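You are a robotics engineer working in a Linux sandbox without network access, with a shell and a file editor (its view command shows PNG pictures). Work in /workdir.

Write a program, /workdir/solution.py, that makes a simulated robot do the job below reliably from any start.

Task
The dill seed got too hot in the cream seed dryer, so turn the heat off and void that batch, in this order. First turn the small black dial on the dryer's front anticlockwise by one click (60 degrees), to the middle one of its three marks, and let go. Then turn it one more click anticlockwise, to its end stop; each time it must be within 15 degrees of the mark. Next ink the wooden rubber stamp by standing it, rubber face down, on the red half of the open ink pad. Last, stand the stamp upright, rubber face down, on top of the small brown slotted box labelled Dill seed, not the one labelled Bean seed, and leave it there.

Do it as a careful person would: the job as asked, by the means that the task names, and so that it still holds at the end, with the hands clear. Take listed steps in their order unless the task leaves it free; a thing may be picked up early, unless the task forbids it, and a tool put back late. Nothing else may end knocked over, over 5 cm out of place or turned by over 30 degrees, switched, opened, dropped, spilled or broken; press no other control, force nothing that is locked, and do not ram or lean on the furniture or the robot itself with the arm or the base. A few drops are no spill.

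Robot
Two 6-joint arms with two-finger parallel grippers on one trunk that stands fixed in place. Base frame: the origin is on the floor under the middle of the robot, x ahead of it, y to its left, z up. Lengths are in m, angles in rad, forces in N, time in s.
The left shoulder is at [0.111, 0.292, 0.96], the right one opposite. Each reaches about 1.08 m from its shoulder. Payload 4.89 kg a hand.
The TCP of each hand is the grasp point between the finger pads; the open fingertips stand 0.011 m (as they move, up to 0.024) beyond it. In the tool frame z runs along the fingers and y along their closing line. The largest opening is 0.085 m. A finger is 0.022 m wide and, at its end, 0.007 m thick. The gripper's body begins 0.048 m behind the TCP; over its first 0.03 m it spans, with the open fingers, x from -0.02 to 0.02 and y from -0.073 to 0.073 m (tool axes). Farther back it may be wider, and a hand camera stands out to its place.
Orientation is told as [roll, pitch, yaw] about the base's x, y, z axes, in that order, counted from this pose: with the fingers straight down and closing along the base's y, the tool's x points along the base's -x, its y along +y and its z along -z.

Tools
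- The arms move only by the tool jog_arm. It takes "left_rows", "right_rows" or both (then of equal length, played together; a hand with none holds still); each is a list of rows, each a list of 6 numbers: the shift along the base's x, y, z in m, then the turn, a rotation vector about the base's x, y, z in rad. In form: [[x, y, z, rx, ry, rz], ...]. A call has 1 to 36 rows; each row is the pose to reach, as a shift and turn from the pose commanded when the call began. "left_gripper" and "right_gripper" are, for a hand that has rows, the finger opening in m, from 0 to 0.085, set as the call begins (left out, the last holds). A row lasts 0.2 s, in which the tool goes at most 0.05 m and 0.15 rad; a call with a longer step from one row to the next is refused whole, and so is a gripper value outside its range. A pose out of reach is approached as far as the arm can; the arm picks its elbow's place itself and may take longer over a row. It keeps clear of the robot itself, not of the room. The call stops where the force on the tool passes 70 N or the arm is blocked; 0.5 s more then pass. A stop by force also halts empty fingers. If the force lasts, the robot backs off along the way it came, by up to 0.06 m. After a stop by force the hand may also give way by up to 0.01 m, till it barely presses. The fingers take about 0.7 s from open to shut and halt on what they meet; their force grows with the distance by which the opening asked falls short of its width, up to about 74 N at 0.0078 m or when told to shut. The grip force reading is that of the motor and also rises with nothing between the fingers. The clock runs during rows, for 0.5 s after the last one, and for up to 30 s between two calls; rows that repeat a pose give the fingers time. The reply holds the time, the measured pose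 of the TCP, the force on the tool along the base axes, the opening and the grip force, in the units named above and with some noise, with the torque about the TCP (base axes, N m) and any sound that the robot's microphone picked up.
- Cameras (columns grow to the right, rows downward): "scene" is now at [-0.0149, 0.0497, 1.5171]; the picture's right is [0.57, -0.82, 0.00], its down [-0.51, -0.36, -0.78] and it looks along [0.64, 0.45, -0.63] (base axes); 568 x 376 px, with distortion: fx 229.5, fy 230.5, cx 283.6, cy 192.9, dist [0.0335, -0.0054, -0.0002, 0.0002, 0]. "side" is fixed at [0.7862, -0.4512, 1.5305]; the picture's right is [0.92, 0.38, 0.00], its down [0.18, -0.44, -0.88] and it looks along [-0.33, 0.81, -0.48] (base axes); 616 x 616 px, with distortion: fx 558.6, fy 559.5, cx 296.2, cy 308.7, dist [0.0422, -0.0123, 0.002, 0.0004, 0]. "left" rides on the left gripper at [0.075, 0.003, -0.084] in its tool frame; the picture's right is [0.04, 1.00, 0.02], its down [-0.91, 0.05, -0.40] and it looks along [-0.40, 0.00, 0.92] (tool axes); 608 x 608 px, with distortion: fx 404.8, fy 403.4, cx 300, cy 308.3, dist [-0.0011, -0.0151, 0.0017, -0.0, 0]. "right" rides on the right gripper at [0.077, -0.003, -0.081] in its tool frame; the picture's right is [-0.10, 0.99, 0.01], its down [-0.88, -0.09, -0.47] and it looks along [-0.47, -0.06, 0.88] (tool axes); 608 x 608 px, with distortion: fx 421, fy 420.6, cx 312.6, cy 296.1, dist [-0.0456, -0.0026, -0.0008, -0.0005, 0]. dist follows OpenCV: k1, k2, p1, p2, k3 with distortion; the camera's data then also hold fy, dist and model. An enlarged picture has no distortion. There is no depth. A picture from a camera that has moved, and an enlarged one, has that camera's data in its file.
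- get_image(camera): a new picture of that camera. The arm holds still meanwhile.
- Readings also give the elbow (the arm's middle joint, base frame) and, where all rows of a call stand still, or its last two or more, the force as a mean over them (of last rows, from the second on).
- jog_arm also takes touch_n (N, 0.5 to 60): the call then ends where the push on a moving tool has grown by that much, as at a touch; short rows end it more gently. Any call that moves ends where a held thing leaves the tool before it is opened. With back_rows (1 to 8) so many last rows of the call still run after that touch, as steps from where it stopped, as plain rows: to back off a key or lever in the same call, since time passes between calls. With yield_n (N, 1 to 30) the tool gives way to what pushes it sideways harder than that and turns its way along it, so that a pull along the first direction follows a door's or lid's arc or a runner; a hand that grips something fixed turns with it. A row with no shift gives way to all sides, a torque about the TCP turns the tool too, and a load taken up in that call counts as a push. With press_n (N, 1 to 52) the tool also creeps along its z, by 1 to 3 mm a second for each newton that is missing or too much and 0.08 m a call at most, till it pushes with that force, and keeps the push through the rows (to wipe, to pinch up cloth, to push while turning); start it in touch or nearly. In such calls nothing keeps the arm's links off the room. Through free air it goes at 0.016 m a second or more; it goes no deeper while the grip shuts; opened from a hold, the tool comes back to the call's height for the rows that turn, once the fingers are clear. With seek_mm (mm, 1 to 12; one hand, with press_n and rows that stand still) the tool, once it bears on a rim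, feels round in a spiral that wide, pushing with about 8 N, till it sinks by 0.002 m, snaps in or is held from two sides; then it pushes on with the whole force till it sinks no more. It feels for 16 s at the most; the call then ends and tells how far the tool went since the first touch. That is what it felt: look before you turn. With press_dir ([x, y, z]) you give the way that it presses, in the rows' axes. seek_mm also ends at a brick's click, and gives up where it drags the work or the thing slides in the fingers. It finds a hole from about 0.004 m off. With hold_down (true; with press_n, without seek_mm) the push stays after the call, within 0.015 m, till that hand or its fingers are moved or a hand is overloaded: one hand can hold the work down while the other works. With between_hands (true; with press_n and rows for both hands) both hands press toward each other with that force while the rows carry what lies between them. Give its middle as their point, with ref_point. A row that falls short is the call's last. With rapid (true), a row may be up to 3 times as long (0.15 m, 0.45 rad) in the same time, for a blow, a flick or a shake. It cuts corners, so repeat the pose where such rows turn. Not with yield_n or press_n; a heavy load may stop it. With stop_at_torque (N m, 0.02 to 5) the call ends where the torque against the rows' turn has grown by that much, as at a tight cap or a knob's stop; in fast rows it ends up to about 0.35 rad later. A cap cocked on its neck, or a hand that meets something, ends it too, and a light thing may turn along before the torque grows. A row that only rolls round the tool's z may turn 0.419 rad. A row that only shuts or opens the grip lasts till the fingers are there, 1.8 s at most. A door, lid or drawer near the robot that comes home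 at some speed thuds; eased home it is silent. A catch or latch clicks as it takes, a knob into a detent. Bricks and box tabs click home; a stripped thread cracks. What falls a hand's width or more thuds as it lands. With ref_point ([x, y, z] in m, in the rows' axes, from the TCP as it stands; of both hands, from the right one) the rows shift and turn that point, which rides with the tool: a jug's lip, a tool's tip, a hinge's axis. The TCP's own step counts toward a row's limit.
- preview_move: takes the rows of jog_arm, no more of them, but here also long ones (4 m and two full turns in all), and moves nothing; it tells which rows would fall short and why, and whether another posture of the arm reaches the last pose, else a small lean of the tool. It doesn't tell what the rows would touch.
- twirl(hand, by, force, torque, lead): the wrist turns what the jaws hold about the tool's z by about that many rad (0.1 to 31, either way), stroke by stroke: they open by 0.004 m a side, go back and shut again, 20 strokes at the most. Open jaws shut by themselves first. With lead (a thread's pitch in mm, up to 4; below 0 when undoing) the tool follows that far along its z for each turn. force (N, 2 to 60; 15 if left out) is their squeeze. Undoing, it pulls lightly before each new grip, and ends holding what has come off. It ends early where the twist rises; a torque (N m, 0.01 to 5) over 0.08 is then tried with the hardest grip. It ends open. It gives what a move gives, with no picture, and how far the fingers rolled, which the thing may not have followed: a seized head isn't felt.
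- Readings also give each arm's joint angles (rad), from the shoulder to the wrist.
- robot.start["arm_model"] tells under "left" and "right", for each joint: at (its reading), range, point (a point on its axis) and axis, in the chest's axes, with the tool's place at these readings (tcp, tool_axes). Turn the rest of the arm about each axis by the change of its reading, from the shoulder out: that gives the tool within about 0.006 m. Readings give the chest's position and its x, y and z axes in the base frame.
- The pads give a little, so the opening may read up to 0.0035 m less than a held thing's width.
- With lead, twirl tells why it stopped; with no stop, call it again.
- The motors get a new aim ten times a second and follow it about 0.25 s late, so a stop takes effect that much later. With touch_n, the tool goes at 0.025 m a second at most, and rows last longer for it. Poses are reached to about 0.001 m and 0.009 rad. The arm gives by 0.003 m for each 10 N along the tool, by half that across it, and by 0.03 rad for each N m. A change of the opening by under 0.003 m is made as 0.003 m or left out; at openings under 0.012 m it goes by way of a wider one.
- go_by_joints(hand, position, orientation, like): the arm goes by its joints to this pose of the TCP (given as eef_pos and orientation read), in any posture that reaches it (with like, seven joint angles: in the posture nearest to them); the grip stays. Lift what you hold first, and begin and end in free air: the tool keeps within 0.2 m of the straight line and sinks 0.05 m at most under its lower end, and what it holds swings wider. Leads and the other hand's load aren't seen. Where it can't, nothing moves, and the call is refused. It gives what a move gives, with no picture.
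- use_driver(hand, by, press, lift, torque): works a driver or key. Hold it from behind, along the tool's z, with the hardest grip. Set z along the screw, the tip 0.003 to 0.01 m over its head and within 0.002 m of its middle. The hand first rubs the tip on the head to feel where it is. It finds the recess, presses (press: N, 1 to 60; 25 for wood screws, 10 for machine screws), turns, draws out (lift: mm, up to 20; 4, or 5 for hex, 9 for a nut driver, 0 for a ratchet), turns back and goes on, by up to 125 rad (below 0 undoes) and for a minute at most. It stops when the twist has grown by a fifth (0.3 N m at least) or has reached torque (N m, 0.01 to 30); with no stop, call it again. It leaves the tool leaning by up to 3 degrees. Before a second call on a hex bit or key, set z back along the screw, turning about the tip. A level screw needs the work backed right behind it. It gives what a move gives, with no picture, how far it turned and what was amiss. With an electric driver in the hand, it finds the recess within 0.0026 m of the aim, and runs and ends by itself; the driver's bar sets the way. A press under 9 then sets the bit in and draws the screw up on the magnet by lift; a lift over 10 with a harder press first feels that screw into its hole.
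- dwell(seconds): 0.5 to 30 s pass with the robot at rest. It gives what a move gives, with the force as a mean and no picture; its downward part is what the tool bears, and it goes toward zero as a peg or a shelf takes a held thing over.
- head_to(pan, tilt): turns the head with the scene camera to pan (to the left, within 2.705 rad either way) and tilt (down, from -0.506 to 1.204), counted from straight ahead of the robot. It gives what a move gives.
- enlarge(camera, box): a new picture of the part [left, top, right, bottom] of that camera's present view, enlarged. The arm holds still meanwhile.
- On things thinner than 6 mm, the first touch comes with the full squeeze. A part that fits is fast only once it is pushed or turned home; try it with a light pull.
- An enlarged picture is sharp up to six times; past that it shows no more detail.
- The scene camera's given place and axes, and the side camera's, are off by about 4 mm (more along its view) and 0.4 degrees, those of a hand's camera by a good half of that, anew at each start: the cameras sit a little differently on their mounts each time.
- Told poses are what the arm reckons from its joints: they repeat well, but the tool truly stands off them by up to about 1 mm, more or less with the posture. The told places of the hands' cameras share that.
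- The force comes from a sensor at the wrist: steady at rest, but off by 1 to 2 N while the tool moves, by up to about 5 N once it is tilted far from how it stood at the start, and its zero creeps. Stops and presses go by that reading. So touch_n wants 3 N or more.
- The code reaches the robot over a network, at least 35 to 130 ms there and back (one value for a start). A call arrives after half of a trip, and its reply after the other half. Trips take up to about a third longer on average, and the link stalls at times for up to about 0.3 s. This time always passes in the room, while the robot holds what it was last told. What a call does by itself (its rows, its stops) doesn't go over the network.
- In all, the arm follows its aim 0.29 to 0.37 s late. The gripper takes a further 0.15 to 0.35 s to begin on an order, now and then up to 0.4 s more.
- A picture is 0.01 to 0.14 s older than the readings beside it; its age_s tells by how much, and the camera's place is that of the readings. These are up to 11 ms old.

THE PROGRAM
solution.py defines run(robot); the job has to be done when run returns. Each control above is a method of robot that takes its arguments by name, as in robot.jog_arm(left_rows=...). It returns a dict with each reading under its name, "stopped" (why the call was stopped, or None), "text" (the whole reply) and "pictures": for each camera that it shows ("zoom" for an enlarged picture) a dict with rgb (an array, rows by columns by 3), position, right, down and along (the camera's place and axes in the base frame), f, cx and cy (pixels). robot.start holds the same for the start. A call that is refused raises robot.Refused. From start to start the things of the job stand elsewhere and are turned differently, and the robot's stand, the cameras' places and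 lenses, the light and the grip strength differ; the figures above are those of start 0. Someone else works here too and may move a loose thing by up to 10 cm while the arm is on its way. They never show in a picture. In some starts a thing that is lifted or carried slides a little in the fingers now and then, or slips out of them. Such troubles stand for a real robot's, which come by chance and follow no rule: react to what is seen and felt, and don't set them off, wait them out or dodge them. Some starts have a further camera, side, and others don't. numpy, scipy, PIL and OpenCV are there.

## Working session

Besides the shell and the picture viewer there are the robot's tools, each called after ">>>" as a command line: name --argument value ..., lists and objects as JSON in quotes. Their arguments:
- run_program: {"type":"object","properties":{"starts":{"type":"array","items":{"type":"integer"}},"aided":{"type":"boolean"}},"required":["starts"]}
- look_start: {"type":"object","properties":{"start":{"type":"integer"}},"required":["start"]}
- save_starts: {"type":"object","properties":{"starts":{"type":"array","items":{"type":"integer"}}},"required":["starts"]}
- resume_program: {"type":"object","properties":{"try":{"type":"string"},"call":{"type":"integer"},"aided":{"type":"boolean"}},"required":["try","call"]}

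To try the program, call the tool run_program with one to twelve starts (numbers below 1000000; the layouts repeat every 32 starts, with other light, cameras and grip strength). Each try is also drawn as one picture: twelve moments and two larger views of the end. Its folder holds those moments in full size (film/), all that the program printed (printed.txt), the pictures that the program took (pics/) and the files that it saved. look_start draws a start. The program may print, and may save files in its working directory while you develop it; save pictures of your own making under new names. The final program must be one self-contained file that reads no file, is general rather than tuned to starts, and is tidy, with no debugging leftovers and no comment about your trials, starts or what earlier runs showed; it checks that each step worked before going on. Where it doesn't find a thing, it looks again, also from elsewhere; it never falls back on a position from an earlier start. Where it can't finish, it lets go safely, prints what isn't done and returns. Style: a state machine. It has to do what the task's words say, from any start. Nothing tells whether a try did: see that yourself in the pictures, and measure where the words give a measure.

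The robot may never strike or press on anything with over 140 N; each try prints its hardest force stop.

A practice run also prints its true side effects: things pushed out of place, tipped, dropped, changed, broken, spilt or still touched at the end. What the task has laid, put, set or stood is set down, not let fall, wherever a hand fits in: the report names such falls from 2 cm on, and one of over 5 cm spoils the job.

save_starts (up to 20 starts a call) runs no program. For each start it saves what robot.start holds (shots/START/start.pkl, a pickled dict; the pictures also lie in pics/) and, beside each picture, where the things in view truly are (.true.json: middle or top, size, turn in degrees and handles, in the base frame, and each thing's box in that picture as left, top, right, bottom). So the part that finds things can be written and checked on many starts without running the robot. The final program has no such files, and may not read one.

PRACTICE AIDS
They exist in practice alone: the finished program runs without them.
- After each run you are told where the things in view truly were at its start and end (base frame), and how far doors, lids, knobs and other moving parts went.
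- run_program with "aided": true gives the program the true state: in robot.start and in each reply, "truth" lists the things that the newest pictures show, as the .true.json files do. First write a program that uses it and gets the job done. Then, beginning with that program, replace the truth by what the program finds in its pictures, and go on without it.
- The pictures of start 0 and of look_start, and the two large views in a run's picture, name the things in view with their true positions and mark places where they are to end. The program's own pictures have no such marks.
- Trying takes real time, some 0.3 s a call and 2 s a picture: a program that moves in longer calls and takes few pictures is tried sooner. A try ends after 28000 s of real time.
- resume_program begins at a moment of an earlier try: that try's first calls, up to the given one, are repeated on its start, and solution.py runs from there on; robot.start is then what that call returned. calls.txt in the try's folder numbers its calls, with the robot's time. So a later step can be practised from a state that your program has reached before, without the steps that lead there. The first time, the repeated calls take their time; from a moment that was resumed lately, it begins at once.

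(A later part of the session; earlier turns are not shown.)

```bash
cd /workdir && ls -la . parts dev runs | head -100 && cat parts/1_geometry.py
```

```text
.:
total 52
drwxr-xr-x  8 agent agent 4096 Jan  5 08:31 .
drwxr-xr-x 22 root  root  4096 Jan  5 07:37 ..
drwxr-xr-x  2 agent agent 4096 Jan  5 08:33 dev
-rw-r--r--  1 agent agent  731 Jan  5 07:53 lst.py
-rw-r--r--  1 agent agent  852 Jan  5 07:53 lst2.py
-rw-r--r--  1 agent agent  440 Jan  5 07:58 mont.py
drwxr-xr-x  2 agent agent 4096 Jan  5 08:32 parts
drwxr-xr-x  2 agent agent 4096 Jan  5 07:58 pics
drwxr-xr-x 16 agent agent 4096 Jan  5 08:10 runs
drwxr-xr-x 22 agent agent 4096 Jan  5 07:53 shots
-rw-r--r--  1 agent agent 7630 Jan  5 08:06 solution.py
drwxr-xr-x  3 agent agent 4096 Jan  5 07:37 start0

dev:
total 76
drwxr-xr-x 2 agent agent  4096 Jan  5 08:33 .
drwxr-xr-x 8 agent agent  4096 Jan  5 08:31 ..
-rw-r--r-- 1 agent agent  1656 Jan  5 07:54 base.py
-rw-r--r-- 1 agent agent  2506 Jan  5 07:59 kin.py
-rw-r--r-- 1 agent agent  2020 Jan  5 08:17 meas.py
-rw-r--r-- 1 agent agent   844 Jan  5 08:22 meas2.py
-rw-r--r-- 1 agent agent  7630 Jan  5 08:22 proto.py
-rw-r--r-- 1 agent agent 27260 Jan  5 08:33 sol.py
-rw-r--r-- 1 agent agent   808 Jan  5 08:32 t_common.py
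-rw-r--r-- 1 agent agent   907 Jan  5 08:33 t_dial.py
-rw-r--r-- 1 agent agent  1073 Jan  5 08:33 t_flat.py
-rw-r--r-- 1 agent agent   678 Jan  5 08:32 t_panel.py

parts:
total 36
drwxr-xr-x 2 agent agent  4096 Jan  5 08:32 .
drwxr-xr-x 8 agent agent  4096 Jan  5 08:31 ..
-rw-r--r-- 1 agent agent  4081 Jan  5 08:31 1_geometry.py
-rw-r--r-- 1 agent agent 12083 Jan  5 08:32 2_vision.py
-rw-r--r-- 1 agent agent 11096 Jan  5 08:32 3_stamp.py

runs:
total 64
drwxr-xr-x 16 agent agent 4096 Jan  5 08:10 .
drwxr-xr-x  8 agent agent 4096 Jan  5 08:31 ..
drwxr-xr-x  4 agent agent 4096 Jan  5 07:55 002_start14
drwxr-xr-x  4 agent agent 4096 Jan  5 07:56 002_start2
drwxr-xr-x  4 agent agent 4096 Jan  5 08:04 003_start14
drwxr-xr-x  4 agent agent 4096 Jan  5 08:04 003_start16
drwxr-xr-x  4 agent agent 4096 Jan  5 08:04 003_start5
drwxr-xr-x  4 agent agent 4096 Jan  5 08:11 004_start0
drwxr-xr-x  4 agent agent 4096 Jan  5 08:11 004_start1
drwxr-xr-x  4 agent agent 4096 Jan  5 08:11 004_start2
drwxr-xr-x  4 agent agent 4096 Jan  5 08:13 004_start3
drwxr-xr-x  4 agent agent 4096 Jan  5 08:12 004_start4
drwxr-xr-x  4 agent agent 4096 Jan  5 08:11 004_start6
drwxr-xr-x  4 agent agent 4096 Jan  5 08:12 004_start7
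drwxr-xr-x  4 agent agent 4096 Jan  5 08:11 004_start8
drwxr-xr-x  4 agent agent 4096 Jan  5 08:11 004_start9
"""Turn the seed dryer's heat off, ink the stamp and stand it on the Dill seed box.

The job is a state machine (class Job). Things are found by fitting their shapes
to the pictures, and every step is checked in new pictures before the next begins.
Lengths are in m and angles in rad.
"""
import enum
import itertools
from dataclasses import dataclass

import cv2
import numpy as np
from scipy.spatial.transform import Rotation

MM = 0.001
DEG = np.pi / 180
X, Y, Z = np.eye(3)


# ------------------------------------------------------------------ geometry

def turn(vector):
    """The rotation matrix (or matrices) of a rotation vector."""
    return Rotation.from_rotvec(vector).as_matrix()


def turn_between(start, end):
    """The rotation vector, in base axes, that takes one set of axes to another."""
    return Rotation.from_matrix(end @ start.T).as_rotvec()


def length(vectors):
    return np.linalg.norm(vectors, axis=-1)


def unit(vectors):
    return vectors / (length(vectors)[..., None] + 1e-12)


def wrap(angle, period=2 * np.pi):
    return (angle + period / 2) % period - period / 2


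def bearing(vector):
    return np.arctan2(vector[1], vector[0])


def lattice(xs, ys, zs):
    """All points with these coordinates, as an array [x, y, z, 3]."""
    return np.stack(np.meshgrid(xs, ys, zs, indexing="ij"), -1)


def corners(xs, ys, zs):
    return lattice(xs, ys, zs).reshape(-1, 3)


@dataclass
class Pose:
    """A place, with its axes as columns. It may also hold a batch of them."""
    at: np.ndarray
    axes: np.ndarray

    @staticmethod
    def level(at, yaw):
        return Pose(np.asarray(at, float), turn(np.multiply.outer(yaw, Z)))

    @property
    def yaw(self):
        return bearing(self.axes[:, 0])

    @property
    def tilt(self):
        return np.arccos(np.clip(self.axes[2, 2], -1, 1))

    def place(self, points):
        """Where points given in this frame lie."""
        turned = np.asarray(points) @ np.swapaxes(self.axes, -1, -2)
        return turned + (self.at if self.at.ndim == 1 else self.at[:, None])

    def local(self, points):
        return (np.asarray(points) - self.at) @ self.axes

    def shifted(self, shift):
        return Pose(self.at + shift, self.axes)

    def backed(self, distance):
        return self.shifted(-distance * self.axes[:, 2])

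    def inverse(self):
        return Pose(-self.at @ self.axes, self.axes.T)

    def __matmul__(self, other):
        return Pose(self.place(other.at), self.axes @ other.axes)

    def steps_to(self, other, stride, swing):
        """Evenly spaced poses on the straight way to another, which is the last."""
        shift, spin = other.at - self.at, turn_between(self.axes, other.axes)
        count = int(max(length(shift) / stride, length(spin) / swing)) + 1
        return [Pose(self.at + part * shift, turn(part * spin) @ self.axes)
                for part in np.arange(1, count + 1) / count]


def climb(score, start, spread, rounds=16, count=100):
    """Maximise a score that takes a batch of parameter rows; gives (row, score)."""
    random = np.random.default_rng(0)
    mean = best = np.asarray(start, float)
    shape = np.diag(np.square(spread))
    weights = np.log(count // 5 + 0.5) - np.log(np.arange(1, count // 5 + 1))
    weights /= weights.sum()
    for _ in range(rounds):
        trials = random.multivariate_normal(mean, shape, count)
        trials[:2] = best, mean
        scores = score(trials)
        order = np.argsort(-scores)[:len(weights)]
        best, steps = trials[order[0]], trials[order] - mean
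        shape = 0.3 * shape + 0.7 * (steps.T * weights) @ steps
        mean = mean + weights @ steps
    return best, scores.max()


def peaks(values, count, radius):
    """The indices of the highest values that lie apart in the first two axes."""
    values, found = values.copy(), []
    for _ in range(count):
        index = np.unravel_index(values.argmax(), values.shape)
        found.append(index)
        values[tuple(slice(max(i - radius, 0), i + radius + 1) for i in index[:2])] = -np.inf
    return found
```

```bash
cd /workdir && cat parts/2_vision.py
```

```text
# ------------------------------------------------------------------ pictures

class View:
    """A picture with its camera model, and a mask of what the hand hides in it."""

    def __init__(self, picture):
        self.camera = Pose(np.array(picture["position"], float),
                           np.array([picture[key] for key in ("right", "down", "along")]).T)
        self.focal = np.array([picture["f"], picture.get("fy", picture["f"])], float)
        self.centre = np.array([picture["cx"], picture["cy"]], float)
        self.dist = np.array(picture.get("dist", np.zeros(5)), float)
        self.rgb = np.asarray(picture["rgb"], np.float32) / 255
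        self.size = np.array(self.rgb.shape[1::-1])
        self.open = np.ones(self.rgb.shape[:2], np.float32)

    def project(self, points):
        local = self.camera.local(points)
        depth = np.maximum(local[..., 2], 0.45 * length(local[..., :2]) + 1e-6)
        x, y = local[..., 0] / depth, local[..., 1] / depth
        if self.dist.any():
            k1, k2, p1, p2, k3 = self.dist
            r2 = x * x + y * y
            gain = 1 + r2 * (k1 + r2 * (k2 + r2 * k3))
            x, y = (x * gain + 2 * p1 * x * y + p2 * (r2 + 2 * x * x),
                    y * gain + 2 * p2 * x * y + p1 * (r2 + 2 * y * y))
        return (np.stack([x, y], -1) * self.focal + self.centre).astype(np.float32)

    def ray(self, pixel):
        flat = (np.reshape(pixel, (1, 1, 2)) - self.centre) / self.focal
        x, y = cv2.undistortPoints(flat, np.eye(3), self.dist)[0, 0]
        return unit(self.camera.axes @ [x, y, 1])

    def colours(self, points):
        """The colours at a 2-D array of points, and whether each is in sight."""
        pixels = self.project(points)
        return sample(self.rgb, pixels), sample(self.open, pixels)

    def hide(self, points):
        hull = cv2.convexHull(self.project(points).astype(np.int32))
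        cv2.fillConvexPoly(self.open, hull, 0)


def sample(image, pixels):
    return cv2.remap(image, pixels, None, cv2.INTER_LINEAR)


def blur(image, sigma):
    return cv2.GaussianBlur(image, (0, 0), sigma)


# ------------------------------------------------------------------ dryer, pad and boxes

class Pattern:
    """How a thing looks: coloured points in its own frame."""

    def __init__(self, points, colours):
        self.image = np.asarray(colours, np.float32)
        self.points, self.colours = points.reshape(-1, 3), self.image.reshape(-1, 3)

    def match(self, view, poses, scales=1.0):
        """For a batch of poses: the correlation with the picture and the part in sight."""
        seen, weights = view.colours(poses.place(self.points * np.reshape(scales, (-1, 1, 1))))
        total = weights.sum(1)[:, None] + 1e-3
        seen -= (np.einsum("np,npc->nc", weights, seen) / total)[:, None]
        drawn = self.colours - (weights @ self.colours / total)[:, None]

        def product(first, second):
            return np.einsum("np,npc,npc->n", weights, first, second)

        spread = np.sqrt(product(seen, seen) * product(drawn, drawn)) + 1e-4 * len(self.points)
        return product(seen, drawn) / spread, weights.mean(1)

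    def score(self, views, poses, scales=1.0):
        """The mean correlation over the pictures, marked down if little is in sight."""
        matches, parts = np.swapaxes([self.match(view, poses, scales) for view in views], 0, 1)
        return (matches * parts ** 2).sum(0) / np.maximum((parts ** 2).sum(0), 0.1)


def draw(us, vs, step, ground, patches, plane=(X, Y)):
    """A flat pattern, given in mm; each patch is a colour and a test of (u, v)."""
    u, v = np.meshgrid(*(np.arange(low, high + step / 2, step) for low, high in (us, vs)),
                       indexing="ij")
    layers = []
    for du, dv in itertools.product(np.array([-3, -1, 1, 3]) * step / 8, repeat=2):
        layers.append(np.tile(ground, u.shape + (1,)))
        for colour, inside in patches:
            layers[-1][inside(u + du, v + dv)] = colour
    return Pattern(np.stack([u, v], -1) @ np.array(plane) * MM, np.mean(layers, 0))


def oblong(u0, v0, half_u, half_v):
    return lambda u, v: (abs(u - u0) < half_u) & (abs(v - v0) < half_v)


def disc(u0, v0, radius):
    return lambda u, v: np.hypot(u - u0, v - v0) < radius


CREAM, BLACK, WHITE = (0.7, 0.68, 0.62), (0.12, 0.12, 0.12), (0.85, 0.85, 0.8)
MAP_STEP = 2

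# The dryer's frame lies where the dial's axis meets the front: x into the dryer, z up.
# Dial angles count clockwise from straight up, which is about that x.
FRONT = (-Y, Z)
DIAL_OVER_BENCH = 0.252
DIAL_DISC_DEPTH, DIAL_BAR_DEPTH = 0.006, 0.021
DIAL_MARKS = (0.0, -60 * DEG)
PANEL = draw((-32, 236), (-24, 24), 4, CREAM,
             [(BLACK, disc(0, -2, 13)), ((0.12, 0.05, 0.03), oblong(105, 0, 40, 14)),
              ((0.55, 0.45, 0.25), oblong(105, 0, 34, 7)),
              ((0.2, 0.45, 0.25), oblong(205, -2, 20, 12))], FRONT)
DISPLAY = draw((59, 151), (-20, 20), 1, CREAM,
               [(BLACK, oblong(105, 0, 40, 14))], FRONT)
DIAL_DISC = draw((-14, 14), (-14, 14), 0.7, CREAM, [(BLACK, disc(0, 0, 12.3))], FRONT)
POINTER = draw((-2.8, 2.8), (-10, 11), 0.35, BLACK, [(WHITE, oblong(0, 7.8, 1.1, 4.2))], FRONT)

PAD_HEIGHT, PAD_HALF = 0.014, np.array([0.048, 0.029])
PAD = draw((-54, 54), (-36, 36), MAP_STEP, BLACK, [((0.65, 0.17, 0.18), oblong(0, 0, 49.5, 31))])

BOX_HEIGHT, BOX_HALF = 0.030, np.array([0.050, 0.035])
BOX = draw((-48, 48), (-34, 34), MAP_STEP, (0.68, 0.54, 0.38),
           [((0.22, 0.16, 0.11), oblong(u, 14.5, 2.9, 19)) for u in np.linspace(-41, 41, 8)]
           + [(WHITE, oblong(-12.5, -19.5, 30, 9)), ((0.66, 0.66, 0.65), oblong(-12.5, -20, 25, 4.5)),
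              ((0.8, 0.5, 0.6), disc(35, -19.5, 6))])


def green_spots(view):
    """The pixels at the middle of the biggest green patches."""
    red, green, blue = np.moveaxis(blur(view.rgb, 1.0), -1, 0)
    mask = (green > 1.15 * red + 0.02) & (green > 1.08 * blue)
    _, _, stats, middles = cv2.connectedComponentsWithStats(mask.astype(np.uint8))
    return middles[1 + np.argsort(-stats[1:, cv2.CC_STAT_AREA])[:30]]


def fit_panel(view, guess):
    """Refine the dryer's frame on its panel; gives (pose, score)."""
    row, score = climb(lambda rows: PANEL.score([view], Pose.level(rows[:, :3], rows[:, 3])),
                       [*guess.at, guess.yaw], [0.008, 0.008, 0.006, 0.06], rounds=22)
    pose = Pose.level(row[:3], row[3])
    return pose, score * view.colours(pose.place(PANEL.points)[None])[1].mean()


def find_panel(view):
    """Try each green patch as the dryer's start key; gives the best (pose, score)."""
    guesses = []
    for spot in green_spots(view):
        ray = view.ray(spot)
        reach, yaw, _ = corners(np.geomspace(0.3, 1.3, 30),
                                bearing(ray) + np.arange(-60, 61, 10) * DEG, 0).T
        poses = Pose.level(view.camera.at + reach[:, None] * ray, yaw)
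        poses = poses.shifted(0.205 * poses.axes[:, :, 1])
        scores = np.prod(PANEL.match(view, poses), 0)
        guesses.append((Pose(poses.at[scores.argmax()], poses.axes[scores.argmax()]), scores.max()))
    guesses.sort(key=lambda guess: -guess[1])
    return best_of(fit_panel(view, pose) for pose, _ in guesses[:3])


def best_of(fits):
    return max(fits, key=lambda fit: fit[1], default=(None, -1.0))


def pointer_poses(dryer, angles):
    at = dryer.at - DIAL_BAR_DEPTH * dryer.axes[..., 0]
    return Pose(np.broadcast_to(at, (len(angles), 3)), dryer.axes @ turn(np.outer(angles, X)))


def read_dial(view, dryer):
    """The angle of the dial's white pointer; gives (angle, score)."""
    angle, across, up = corners(np.arange(-180, 180, 2) * DEG,
                                *[np.arange(-0.5, 0.6, 0.5) * MM] * 2).T
    poses = pointer_poses(dryer, angle).shifted(np.outer(across, dryer.axes[:, 1]) + np.outer(up, Z))
    scores = POINTER.score([view], poses)
    return angle[scores.argmax()], scores.max()


def fit_dial(views, guess, angle, spread):
    """Refine the dryer's frame on its dial and display; gives (pose, camera error, score).

    The views are those of one hand camera, whose error of place is fitted too.
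    """
    def score(rows):
        total = np.zeros(len(rows))
        for view in views:
            dryer = Pose.level(rows[:, :3] - rows[:, 5:] @ view.camera.axes.T, rows[:, 3])
            middle = dryer.shifted(-DIAL_DISC_DEPTH / 2 * dryer.axes[..., 0])
            parts = [(DISPLAY, dryer), (DIAL_DISC, middle)]
            if angle is not None:
                parts.append((POINTER, pointer_poses(dryer, np.full(len(rows), angle))))
            total += np.mean([part.score([view], poses, rows[:, 4]) for part, poses in parts], 0)
        doubt = np.square(rows[:, 5:] / 0.003).sum(1) + np.square((rows[:, 4] - 1) / 0.02)
        return total / len(views) - 0.002 * doubt

    row, fit = climb(score, [*guess.at, guess.yaw, 1, 0, 0, 0],
                     [spread] * 3 + [6 * spread, 0.004] + [0.0005] * 3, rounds=30, count=80)
    return Pose.level(row[:3], row[3]), row[5:], fit


def fit_flat(pattern, views, guess, spread=0.003):
    """Refine the pose of a level top; one picture leaves its height be. Gives (pose, score)."""
    free = 1.0 if len(views) > 1 else 0.0

    def score(rows):
        doubt = np.square((rows[:, 4] - 1) / 0.03) + np.square((rows[:, 2] - guess.at[2]) / 0.006)
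        return pattern.score(views, Pose.level(rows[:, :3], rows[:, 3]), rows[:, 4]) - 0.002 * doubt

    row, fit = climb(score, [*guess.at, guess.yaw, 1],
                     [spread, spread, 0.002 * free, 0.04, 0.01], rounds=12, count=60)
    return Pose.level(row[:3], row[3]), fit


def find_flats(pattern, views, middle, half, least):
    """The (pose, score) of each level top like the pattern, within half of a middle pose."""
    step = MAP_STEP * MM
    side = np.arange(-length(half), length(half), step)
    guesses = []
    for view, yaw in itertools.product(views, np.arange(0, 90, 7.5) * DEG):
        points = Pose.level(middle.at, yaw).place(lattice(side, side, 0)[:, :, 0])
        top_view, _ = view.colours(points)
        top_view[::2, ::2] += 0.03  # a little grain, so that blank parts match nothing
        for quarter in range(4):
            image = np.ascontiguousarray(np.rot90(pattern.image, quarter))
            scores = cv2.matchTemplate(top_view, image, cv2.TM_CCOEFF_NORMED)
            for i, j in peaks(scores, 2, 25):
                at = points[i + image.shape[0] // 2, j + image.shape[1] // 2]
                if (abs(middle.local(at)[:2]) < half).all():
                    guesses.append((Pose.level(at, yaw + quarter * 90 * DEG), scores[i, j]))
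    fits = [fit_flat(pattern, views, pose) for pose, _ in apart(guesses, 0.02)[:6]]
    return [fit for fit in apart(fits, 0.06) if fit[1] > least]


def apart(fits, distance):
    """The (pose, score) pairs, best first, without those close to a better one."""
    kept = []
    for pose, score in sorted(fits, key=lambda fit: -fit[1]):
        if all(length(pose.at - other.at) > distance for other, _ in kept):
            kept.append((pose, score))
    return kept


def read_label(view, box):
    """'Dill', 'Bean' or None. Past the capital, Dill has tall letters and Bean none."""
    points = lattice(np.arange(-41, 16, 0.25), np.arange(-26.7, -12.3, 0.25), 0)[:, :, 0] * MM
    colours, in_sight = view.colours(box.place(points))
    shade = colours[..., :2].mean(-1)
    paper = cv2.morphologyEx(shade, cv2.MORPH_CLOSE, np.ones((15, 15)))
    darkness = 1 - shade / (paper + 1e-3)
    ink = darkness > max(0.5 * np.percentile(darkness, 97), 0.12)
    if in_sight.min() < 0.5 or not 0.1 < ink.mean() < 0.45:
        return None
    (left, foot), (right, head) = np.percentile(np.argwhere(ink), [0.5, 99.5], axis=0).astype(int)
    wide, high = right - left, head - foot
    letters = ink[left + int(0.2 * wide):left + int(0.38 * wide)]
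    tall = letters[:, foot + int(0.75 * high):head].mean()
    if letters[:, foot:foot + high // 2].mean() < 0.15 or 0.06 < tall < 0.14:
        return None
    return "Dill" if tall > 0.1 else "Bean"
```

```bash
cd /workdir && cat parts/3_stamp.py
```

```text
# ------------------------------------------------------------------ the stamp

# The stamp's frame lies at the middle of its ball: z away from the rubber, x along the block.
BALL_RADIUS = 0.0157
BALL_OVER_FOOT = 0.0625
FOOT = -BALL_OVER_FOOT * Z
BLOCK_MIDDLE, BLOCK_HALF = np.array([0, 0, -0.0513]), np.array([0.0305, 0.0155, 0.0078])
RUBBER_CORNERS = corners([-0.029, 0.029], [-0.014, 0.014], -BALL_OVER_FOOT)
BLOCK_CORNERS = BLOCK_MIDDLE + BLOCK_HALF * corners(*[[-1, 1]] * 3)
HANDLE_CONES = np.array([[[14.3, -7], [7.2, -26]], [[7.2, -26], [8.9, -42]]]) * MM  # radius, z
HANDLE_BALLS = np.array([[15.7, 0], [11.6, -12], [8.4, -21], [7.6, -31], [8.3, -39]]) * MM


def block_edges():
    """Points on the block's edges, with the normals of the two faces that meet there."""
    rows = []
    for first, second, along in ((X, Y, Z), (Y, Z, X), (Z, X, Y)):
        half = BLOCK_HALF @ along - 0.003
        for a, b, offset in corners([-1, 1], [-1, 1], np.linspace(-half, half, int(half / 0.0022) + 1)):
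            point = BLOCK_MIDDLE + BLOCK_HALF * (a * first + b * second) + offset * along
            rows.append((point, a * first, b * second))
    return np.swapaxes(rows, 0, 1)


EDGE_POINTS, *EDGE_FACES = block_edges()


def dot(first, second):
    return np.einsum("...i,...i->...", first, second)


def stamp_outline(eyes):
    """The stamp's edges as seen from places in its frame: points, tangents and weights."""
    eyes = eyes[:, None]
    toward = unit(eyes)
    across = unit(np.cross(toward, Z + 1e-3 * X))
    angles = np.linspace(0, 2 * np.pi, 26, endpoint=False)[:, None]
    normals = np.cos(angles) * across + np.sin(angles) * np.cross(across, toward)
    normals = unit(normals + toward * BALL_RADIUS / length(eyes)[..., None])
    parts = [(BALL_RADIUS * normals, np.cross(normals, toward), normals[..., 2] > -0.42)]

    for ((r0, z0), (r1, z1)), side in itertools.product(HANDLE_CONES, (-1, 1)):
        slope = (r1 - r0) / (z1 - z0)
        cosine = (r0 + slope * (eyes[..., 2] - z0)) / (length(eyes[..., :2]) + 1e-9)
        angle = np.arctan2(eyes[..., 1], eyes[..., 0]) + side * np.arccos(np.clip(cosine, -1, 1))
        outward = np.cos(angle)[..., None] * X + np.sin(angle)[..., None] * Y
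        run = (r1 - r0) * outward + (z1 - z0) * Z
        points = r0 * outward + z0 * Z + np.linspace(0.1, 0.9, 5)[:, None] * run
        parts.append((points, np.repeat(unit(run), 5, 1), np.repeat(abs(cosine) < 1, 5, 1)))

    faces = sum((dot(eyes - EDGE_POINTS, normal) > 0).astype(int) for normal in EDGE_FACES)
    shape = faces.shape + (3,)
    parts.append((np.broadcast_to(EDGE_POINTS, shape), np.broadcast_to(np.cross(*EDGE_FACES), shape),
                  np.array([0, 1, 0.35])[faces]))

    points, tangents, weights = (np.concatenate(column, 1) for column in zip(*parts))
    sight = unit(eyes - points)
    for radius, height in HANDLE_BALLS:
        to_ball = height * Z - points
        ahead = dot(to_ball, sight)
        weights[(ahead > 0.004) & (dot(to_ball, to_ball) - ahead ** 2 < (radius - MM / 2) ** 2)] = 0
    walls = [(BLOCK_MIDDLE + side * (BLOCK_HALF - MM) - points) / (sight + 1e-9) for side in (-1, 1)]
    enter, leave = np.minimum(*walls).max(-1), np.maximum(*walls).min(-1)
    weights[(enter < leave) & (leave > 0)] = 0
    return points, tangents, weights * length(np.cross(tangents, sight))


def edge_field(rgb, sigma):
    """How clear an edge each pixel shows, as a vector at twice the angle of its normal."""
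    smooth = np.log(blur(rgb, sigma) + 0.04)
    grey = smooth.mean(-1, keepdims=True)
    smooth = grey + 2.5 * (smooth - grey)
    dy, dx = np.gradient(smooth * sigma, axis=(0, 1))
    xx, yy, xy = dot(dx, dx), dot(dy, dy), dot(dx, dy)
    energy = xx + yy
    scale = 0.6 * energy + 0.6 * blur(energy, 2 * sigma) + 0.0008
    return np.dstack([xx - yy, 2 * xy]) / scale[..., None]


class StampView:
    """The edges that a view shows round one place, sharp and blurred."""

    REACH, RESOLUTION = 0.11, 0.0005

    def __init__(self, view, place):
        self.view = view
        pixel = length(place - view.camera.at) / view.focal[0]
        self.zoom = pixel / self.RESOLUTION
        self.origin = (view.project(place) - self.REACH / pixel).astype(np.float32)
        steps = np.arange(2 * self.REACH / self.RESOLUTION) / self.zoom
        pixels = (np.dstack(np.meshgrid(steps, steps)) + self.origin).astype(np.float32)
        rgb = sample(blur(view.rgb, max(0.5 / self.zoom, 0.3)), pixels)
        in_sight = cv2.erode(sample(view.open, pixels), np.ones((5, 5)))[..., None]
        sharp = edge_field(rgb, max(1.3, 0.8 * self.zoom)) * in_sight
        self.fields = {False: np.dstack([sharp, in_sight]),
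                       True: np.dstack([blur(sharp, 3.0), in_sight])}

    def support(self, poses, rough):
        """For a batch of poses: the outline's length that lies on edges, and that in sight."""
        eyes = np.einsum("ni,nij->nj", self.view.camera.at - poses.at, poses.axes)
        points, tangents, weights = stamp_outline(eyes)
        pixels = self.view.project(poses.place(points))
        tx, ty = np.moveaxis(unit(self.view.project(poses.place(points + MM * tangents)) - pixels), -1, 0)
        field = sample(self.fields[rough], (pixels - self.origin) * np.float32(self.zoom))
        agreement = field[..., 0] * (ty * ty - tx * tx) - 2 * field[..., 1] * tx * ty
        return dot(weights, agreement), dot(weights, field[..., 2])


def stamp_score(stamp_views, poses, rough=False):
    on_edges, in_sight = np.sum([view.support(poses, rough) for view in stamp_views], 0)
    return on_edges / (in_sight + 15 * np.sqrt(len(stamp_views)))


def fit_stamp(stamp_views, guess, shift=0.002, swing=0.1):
    """Refine the stamp's pose on its outline; gives (pose, score)."""
    score = 0.0
    for rough, narrow in ((True, 1.0), (False, 0.35)):
        def poses(rows, guess=guess):
            return Pose(guess.at + rows[..., :3], turn(rows[..., 3:]) @ guess.axes)

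        row, score = climb(lambda rows, rough=rough: stamp_score(stamp_views, poses(rows), rough),
                           np.zeros(6), narrow * np.repeat([shift, swing], 3), rounds=10, count=70)
        guess = poses(row)
    return guess, score


def stamp_attitudes():
    """Axes spread over the ways in which the stamp can stand, lean or lie."""
    attitudes = []
    for tilt in np.arange(0, 131, 10) * DEG:
        for heading in np.linspace(0, 2 * np.pi, int(1 + 48 * np.sin(tilt)), endpoint=False):
            spins = np.arange(0, 180, 15 if tilt else 5) * DEG
            attitudes.append(turn(heading * Z) @ turn(tilt * Y) @ turn(np.outer(spins, Z)))
    return np.concatenate(attitudes)


ATTITUDES = stamp_attitudes()


def stamp_at_ball(views, ball):
    """The stamp's likeliest pose with its ball about here; gives (pose, score)."""
    stamp_views = [StampView(view, ball) for view in views]
    scores = stamp_score(stamp_views, Pose(np.tile(ball, (len(ATTITUDES), 1)), ATTITUDES), True)
    upright = ATTITUDES[:, 2, 2] > 0.999
    picks = [np.argmax(scores + upright)]
    for _ in range(3):
        alike = abs(dot(ATTITUDES[:, :, 0], ATTITUDES[picks[-1], :, 0])) > 0.85
        scores[alike & (dot(ATTITUDES[:, :, 2], ATTITUDES[picks[-1], :, 2]) > 0.94)] = -1
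        picks.append(scores.argmax())
    return best_of(fit_stamp(stamp_views, Pose(ball, ATTITUDES[pick])) for pick in picks)


def ball_scores(view, places):
    """How much each place looks like the stamp's wooden ball, and whether it is in sight.

    The picture is redrawn stereographically, so that a ball is round anywhere in it.
    """
    toward = unit(places.mean((0, 1, 2)) - view.camera.at)
    across = unit(np.cross(view.camera.axes[:, 1], toward))
    frame = Pose(view.camera.at, np.column_stack([across, np.cross(toward, across), toward]))
    local = frame.local(places).reshape(len(places), -1, 3)
    distance = length(local)
    flat = local[..., :2] / (distance + local[..., 2])[..., None]
    radii = BALL_RADIUS / (distance + local[..., 2])
    gain = 13 / np.median(radii)
    low, high = flat.min((0, 1)) - 2 * radii.max(), flat.max((0, 1)) + 2 * radii.max()
    u, v = np.meshgrid(*(np.arange(a, b, 1 / gain) for a, b in zip(low, high)))
    pixels = view.project(frame.place(np.dstack([2 * u, 2 * v, 1 - u * u - v * v])))
    rgb = sample(blur(view.rgb, max(view.focal[0] / gain, 0.3)), pixels)
    in_sight = cv2.erode(sample(view.open, pixels), np.ones((5, 5)))
    field = edge_field(rgb, 0.9) * in_sight[..., None]
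    red, green, blue = np.moveaxis(blur(rgb, 1.5), -1, 0)
    wooden = (red > 1.04 * green) & (red > 1.25 * blue) & (green - blue > 0.15 * (red - blue))
    wooden = np.minimum(2 * blur(wooden.astype(np.float32), 5), 1)

    spots = ((flat - low) * gain).astype(np.float32)
    radii = np.rint(radii * gain)
    scores = np.zeros(radii.shape, np.float32)
    for radius in np.unique(radii):
        x, y = np.meshgrid(*[np.arange(-radius - 2, radius + 3)] * 2)
        ring = np.exp(-np.square(np.hypot(x, y) - radius))
        ring, angle = ring / ring.sum(), 2 * np.arctan2(y, x)
        roundness = (cv2.filter2D(field[..., 0], -1, ring * np.cos(angle))
                     + cv2.filter2D(field[..., 1], -1, ring * np.sin(angle)))
        scores += (radii == radius) * sample(roundness * wooden, spots)
    shape = places.shape[:3]
    return scores.reshape(shape), sample(blur(in_sight, 8), spots).reshape(shape)


def find_stamp(views, middle, half):
    """Search over the bench within half of a middle pose; gives the best (pose, score)."""
    places = middle.place(lattice(*(np.arange(-h, h, 0.002) for h in half),
                                  np.arange(0.012, 0.1, 0.004)))
    scores, in_sight = sum(np.array(ball_scores(view, places)) for view in views)
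    scores /= in_sight + 0.5
    balls = [index for index in peaks(scores, 4, 8) if scores[index] > 0.55 * scores.max()]
    return best_of(stamp_at_ball(views, places[index]) for index in balls)


def hide_stamp(view, stamp):
    view.hide(stamp.place(BLOCK_MIDDLE + 1.15 * (BLOCK_CORNERS - BLOCK_MIDDLE)))
    rim = unit(corners(*[[-1, -0.4, 0.4, 1]] * 3))
    view.hide(stamp.place(np.vstack([(r + MM) * rim + z * Z for r, z in HANDLE_BALLS[[0, -1]]])))


# ------------------------------------------------------------------ the hands

def fingertip_reach(opening):
    """How far the fingertips stand beyond the TCP."""
    return np.interp(opening, [0, 0.03, 0.05, 0.07, 0.085], [0.0245, 0.023, 0.0205, 0.016, 0.011])


def hide_fingers(view, tool, opening):
    tip, gap = fingertip_reach(opening), opening / 2
    for side in (-1, 1):
        pad = corners([-0.014, 0.014], side * np.array([gap - 0.002, gap + 0.016]), [tip + 0.002, tip - 0.04])
        link = np.vstack([corners([-0.021, 0.021], side * np.array([gap - 0.001, gap + 0.034]), tip - 0.04),
                          corners([-0.021, 0.021], side * np.array([0.008, 0.07]), -0.075)])
        view.hide(tool.place(pad))
        view.hide(tool.place(link))
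    view.hide(tool.place(corners([-0.02, 0.02], [-0.04, 0.04], [-0.046, -0.08])))
```

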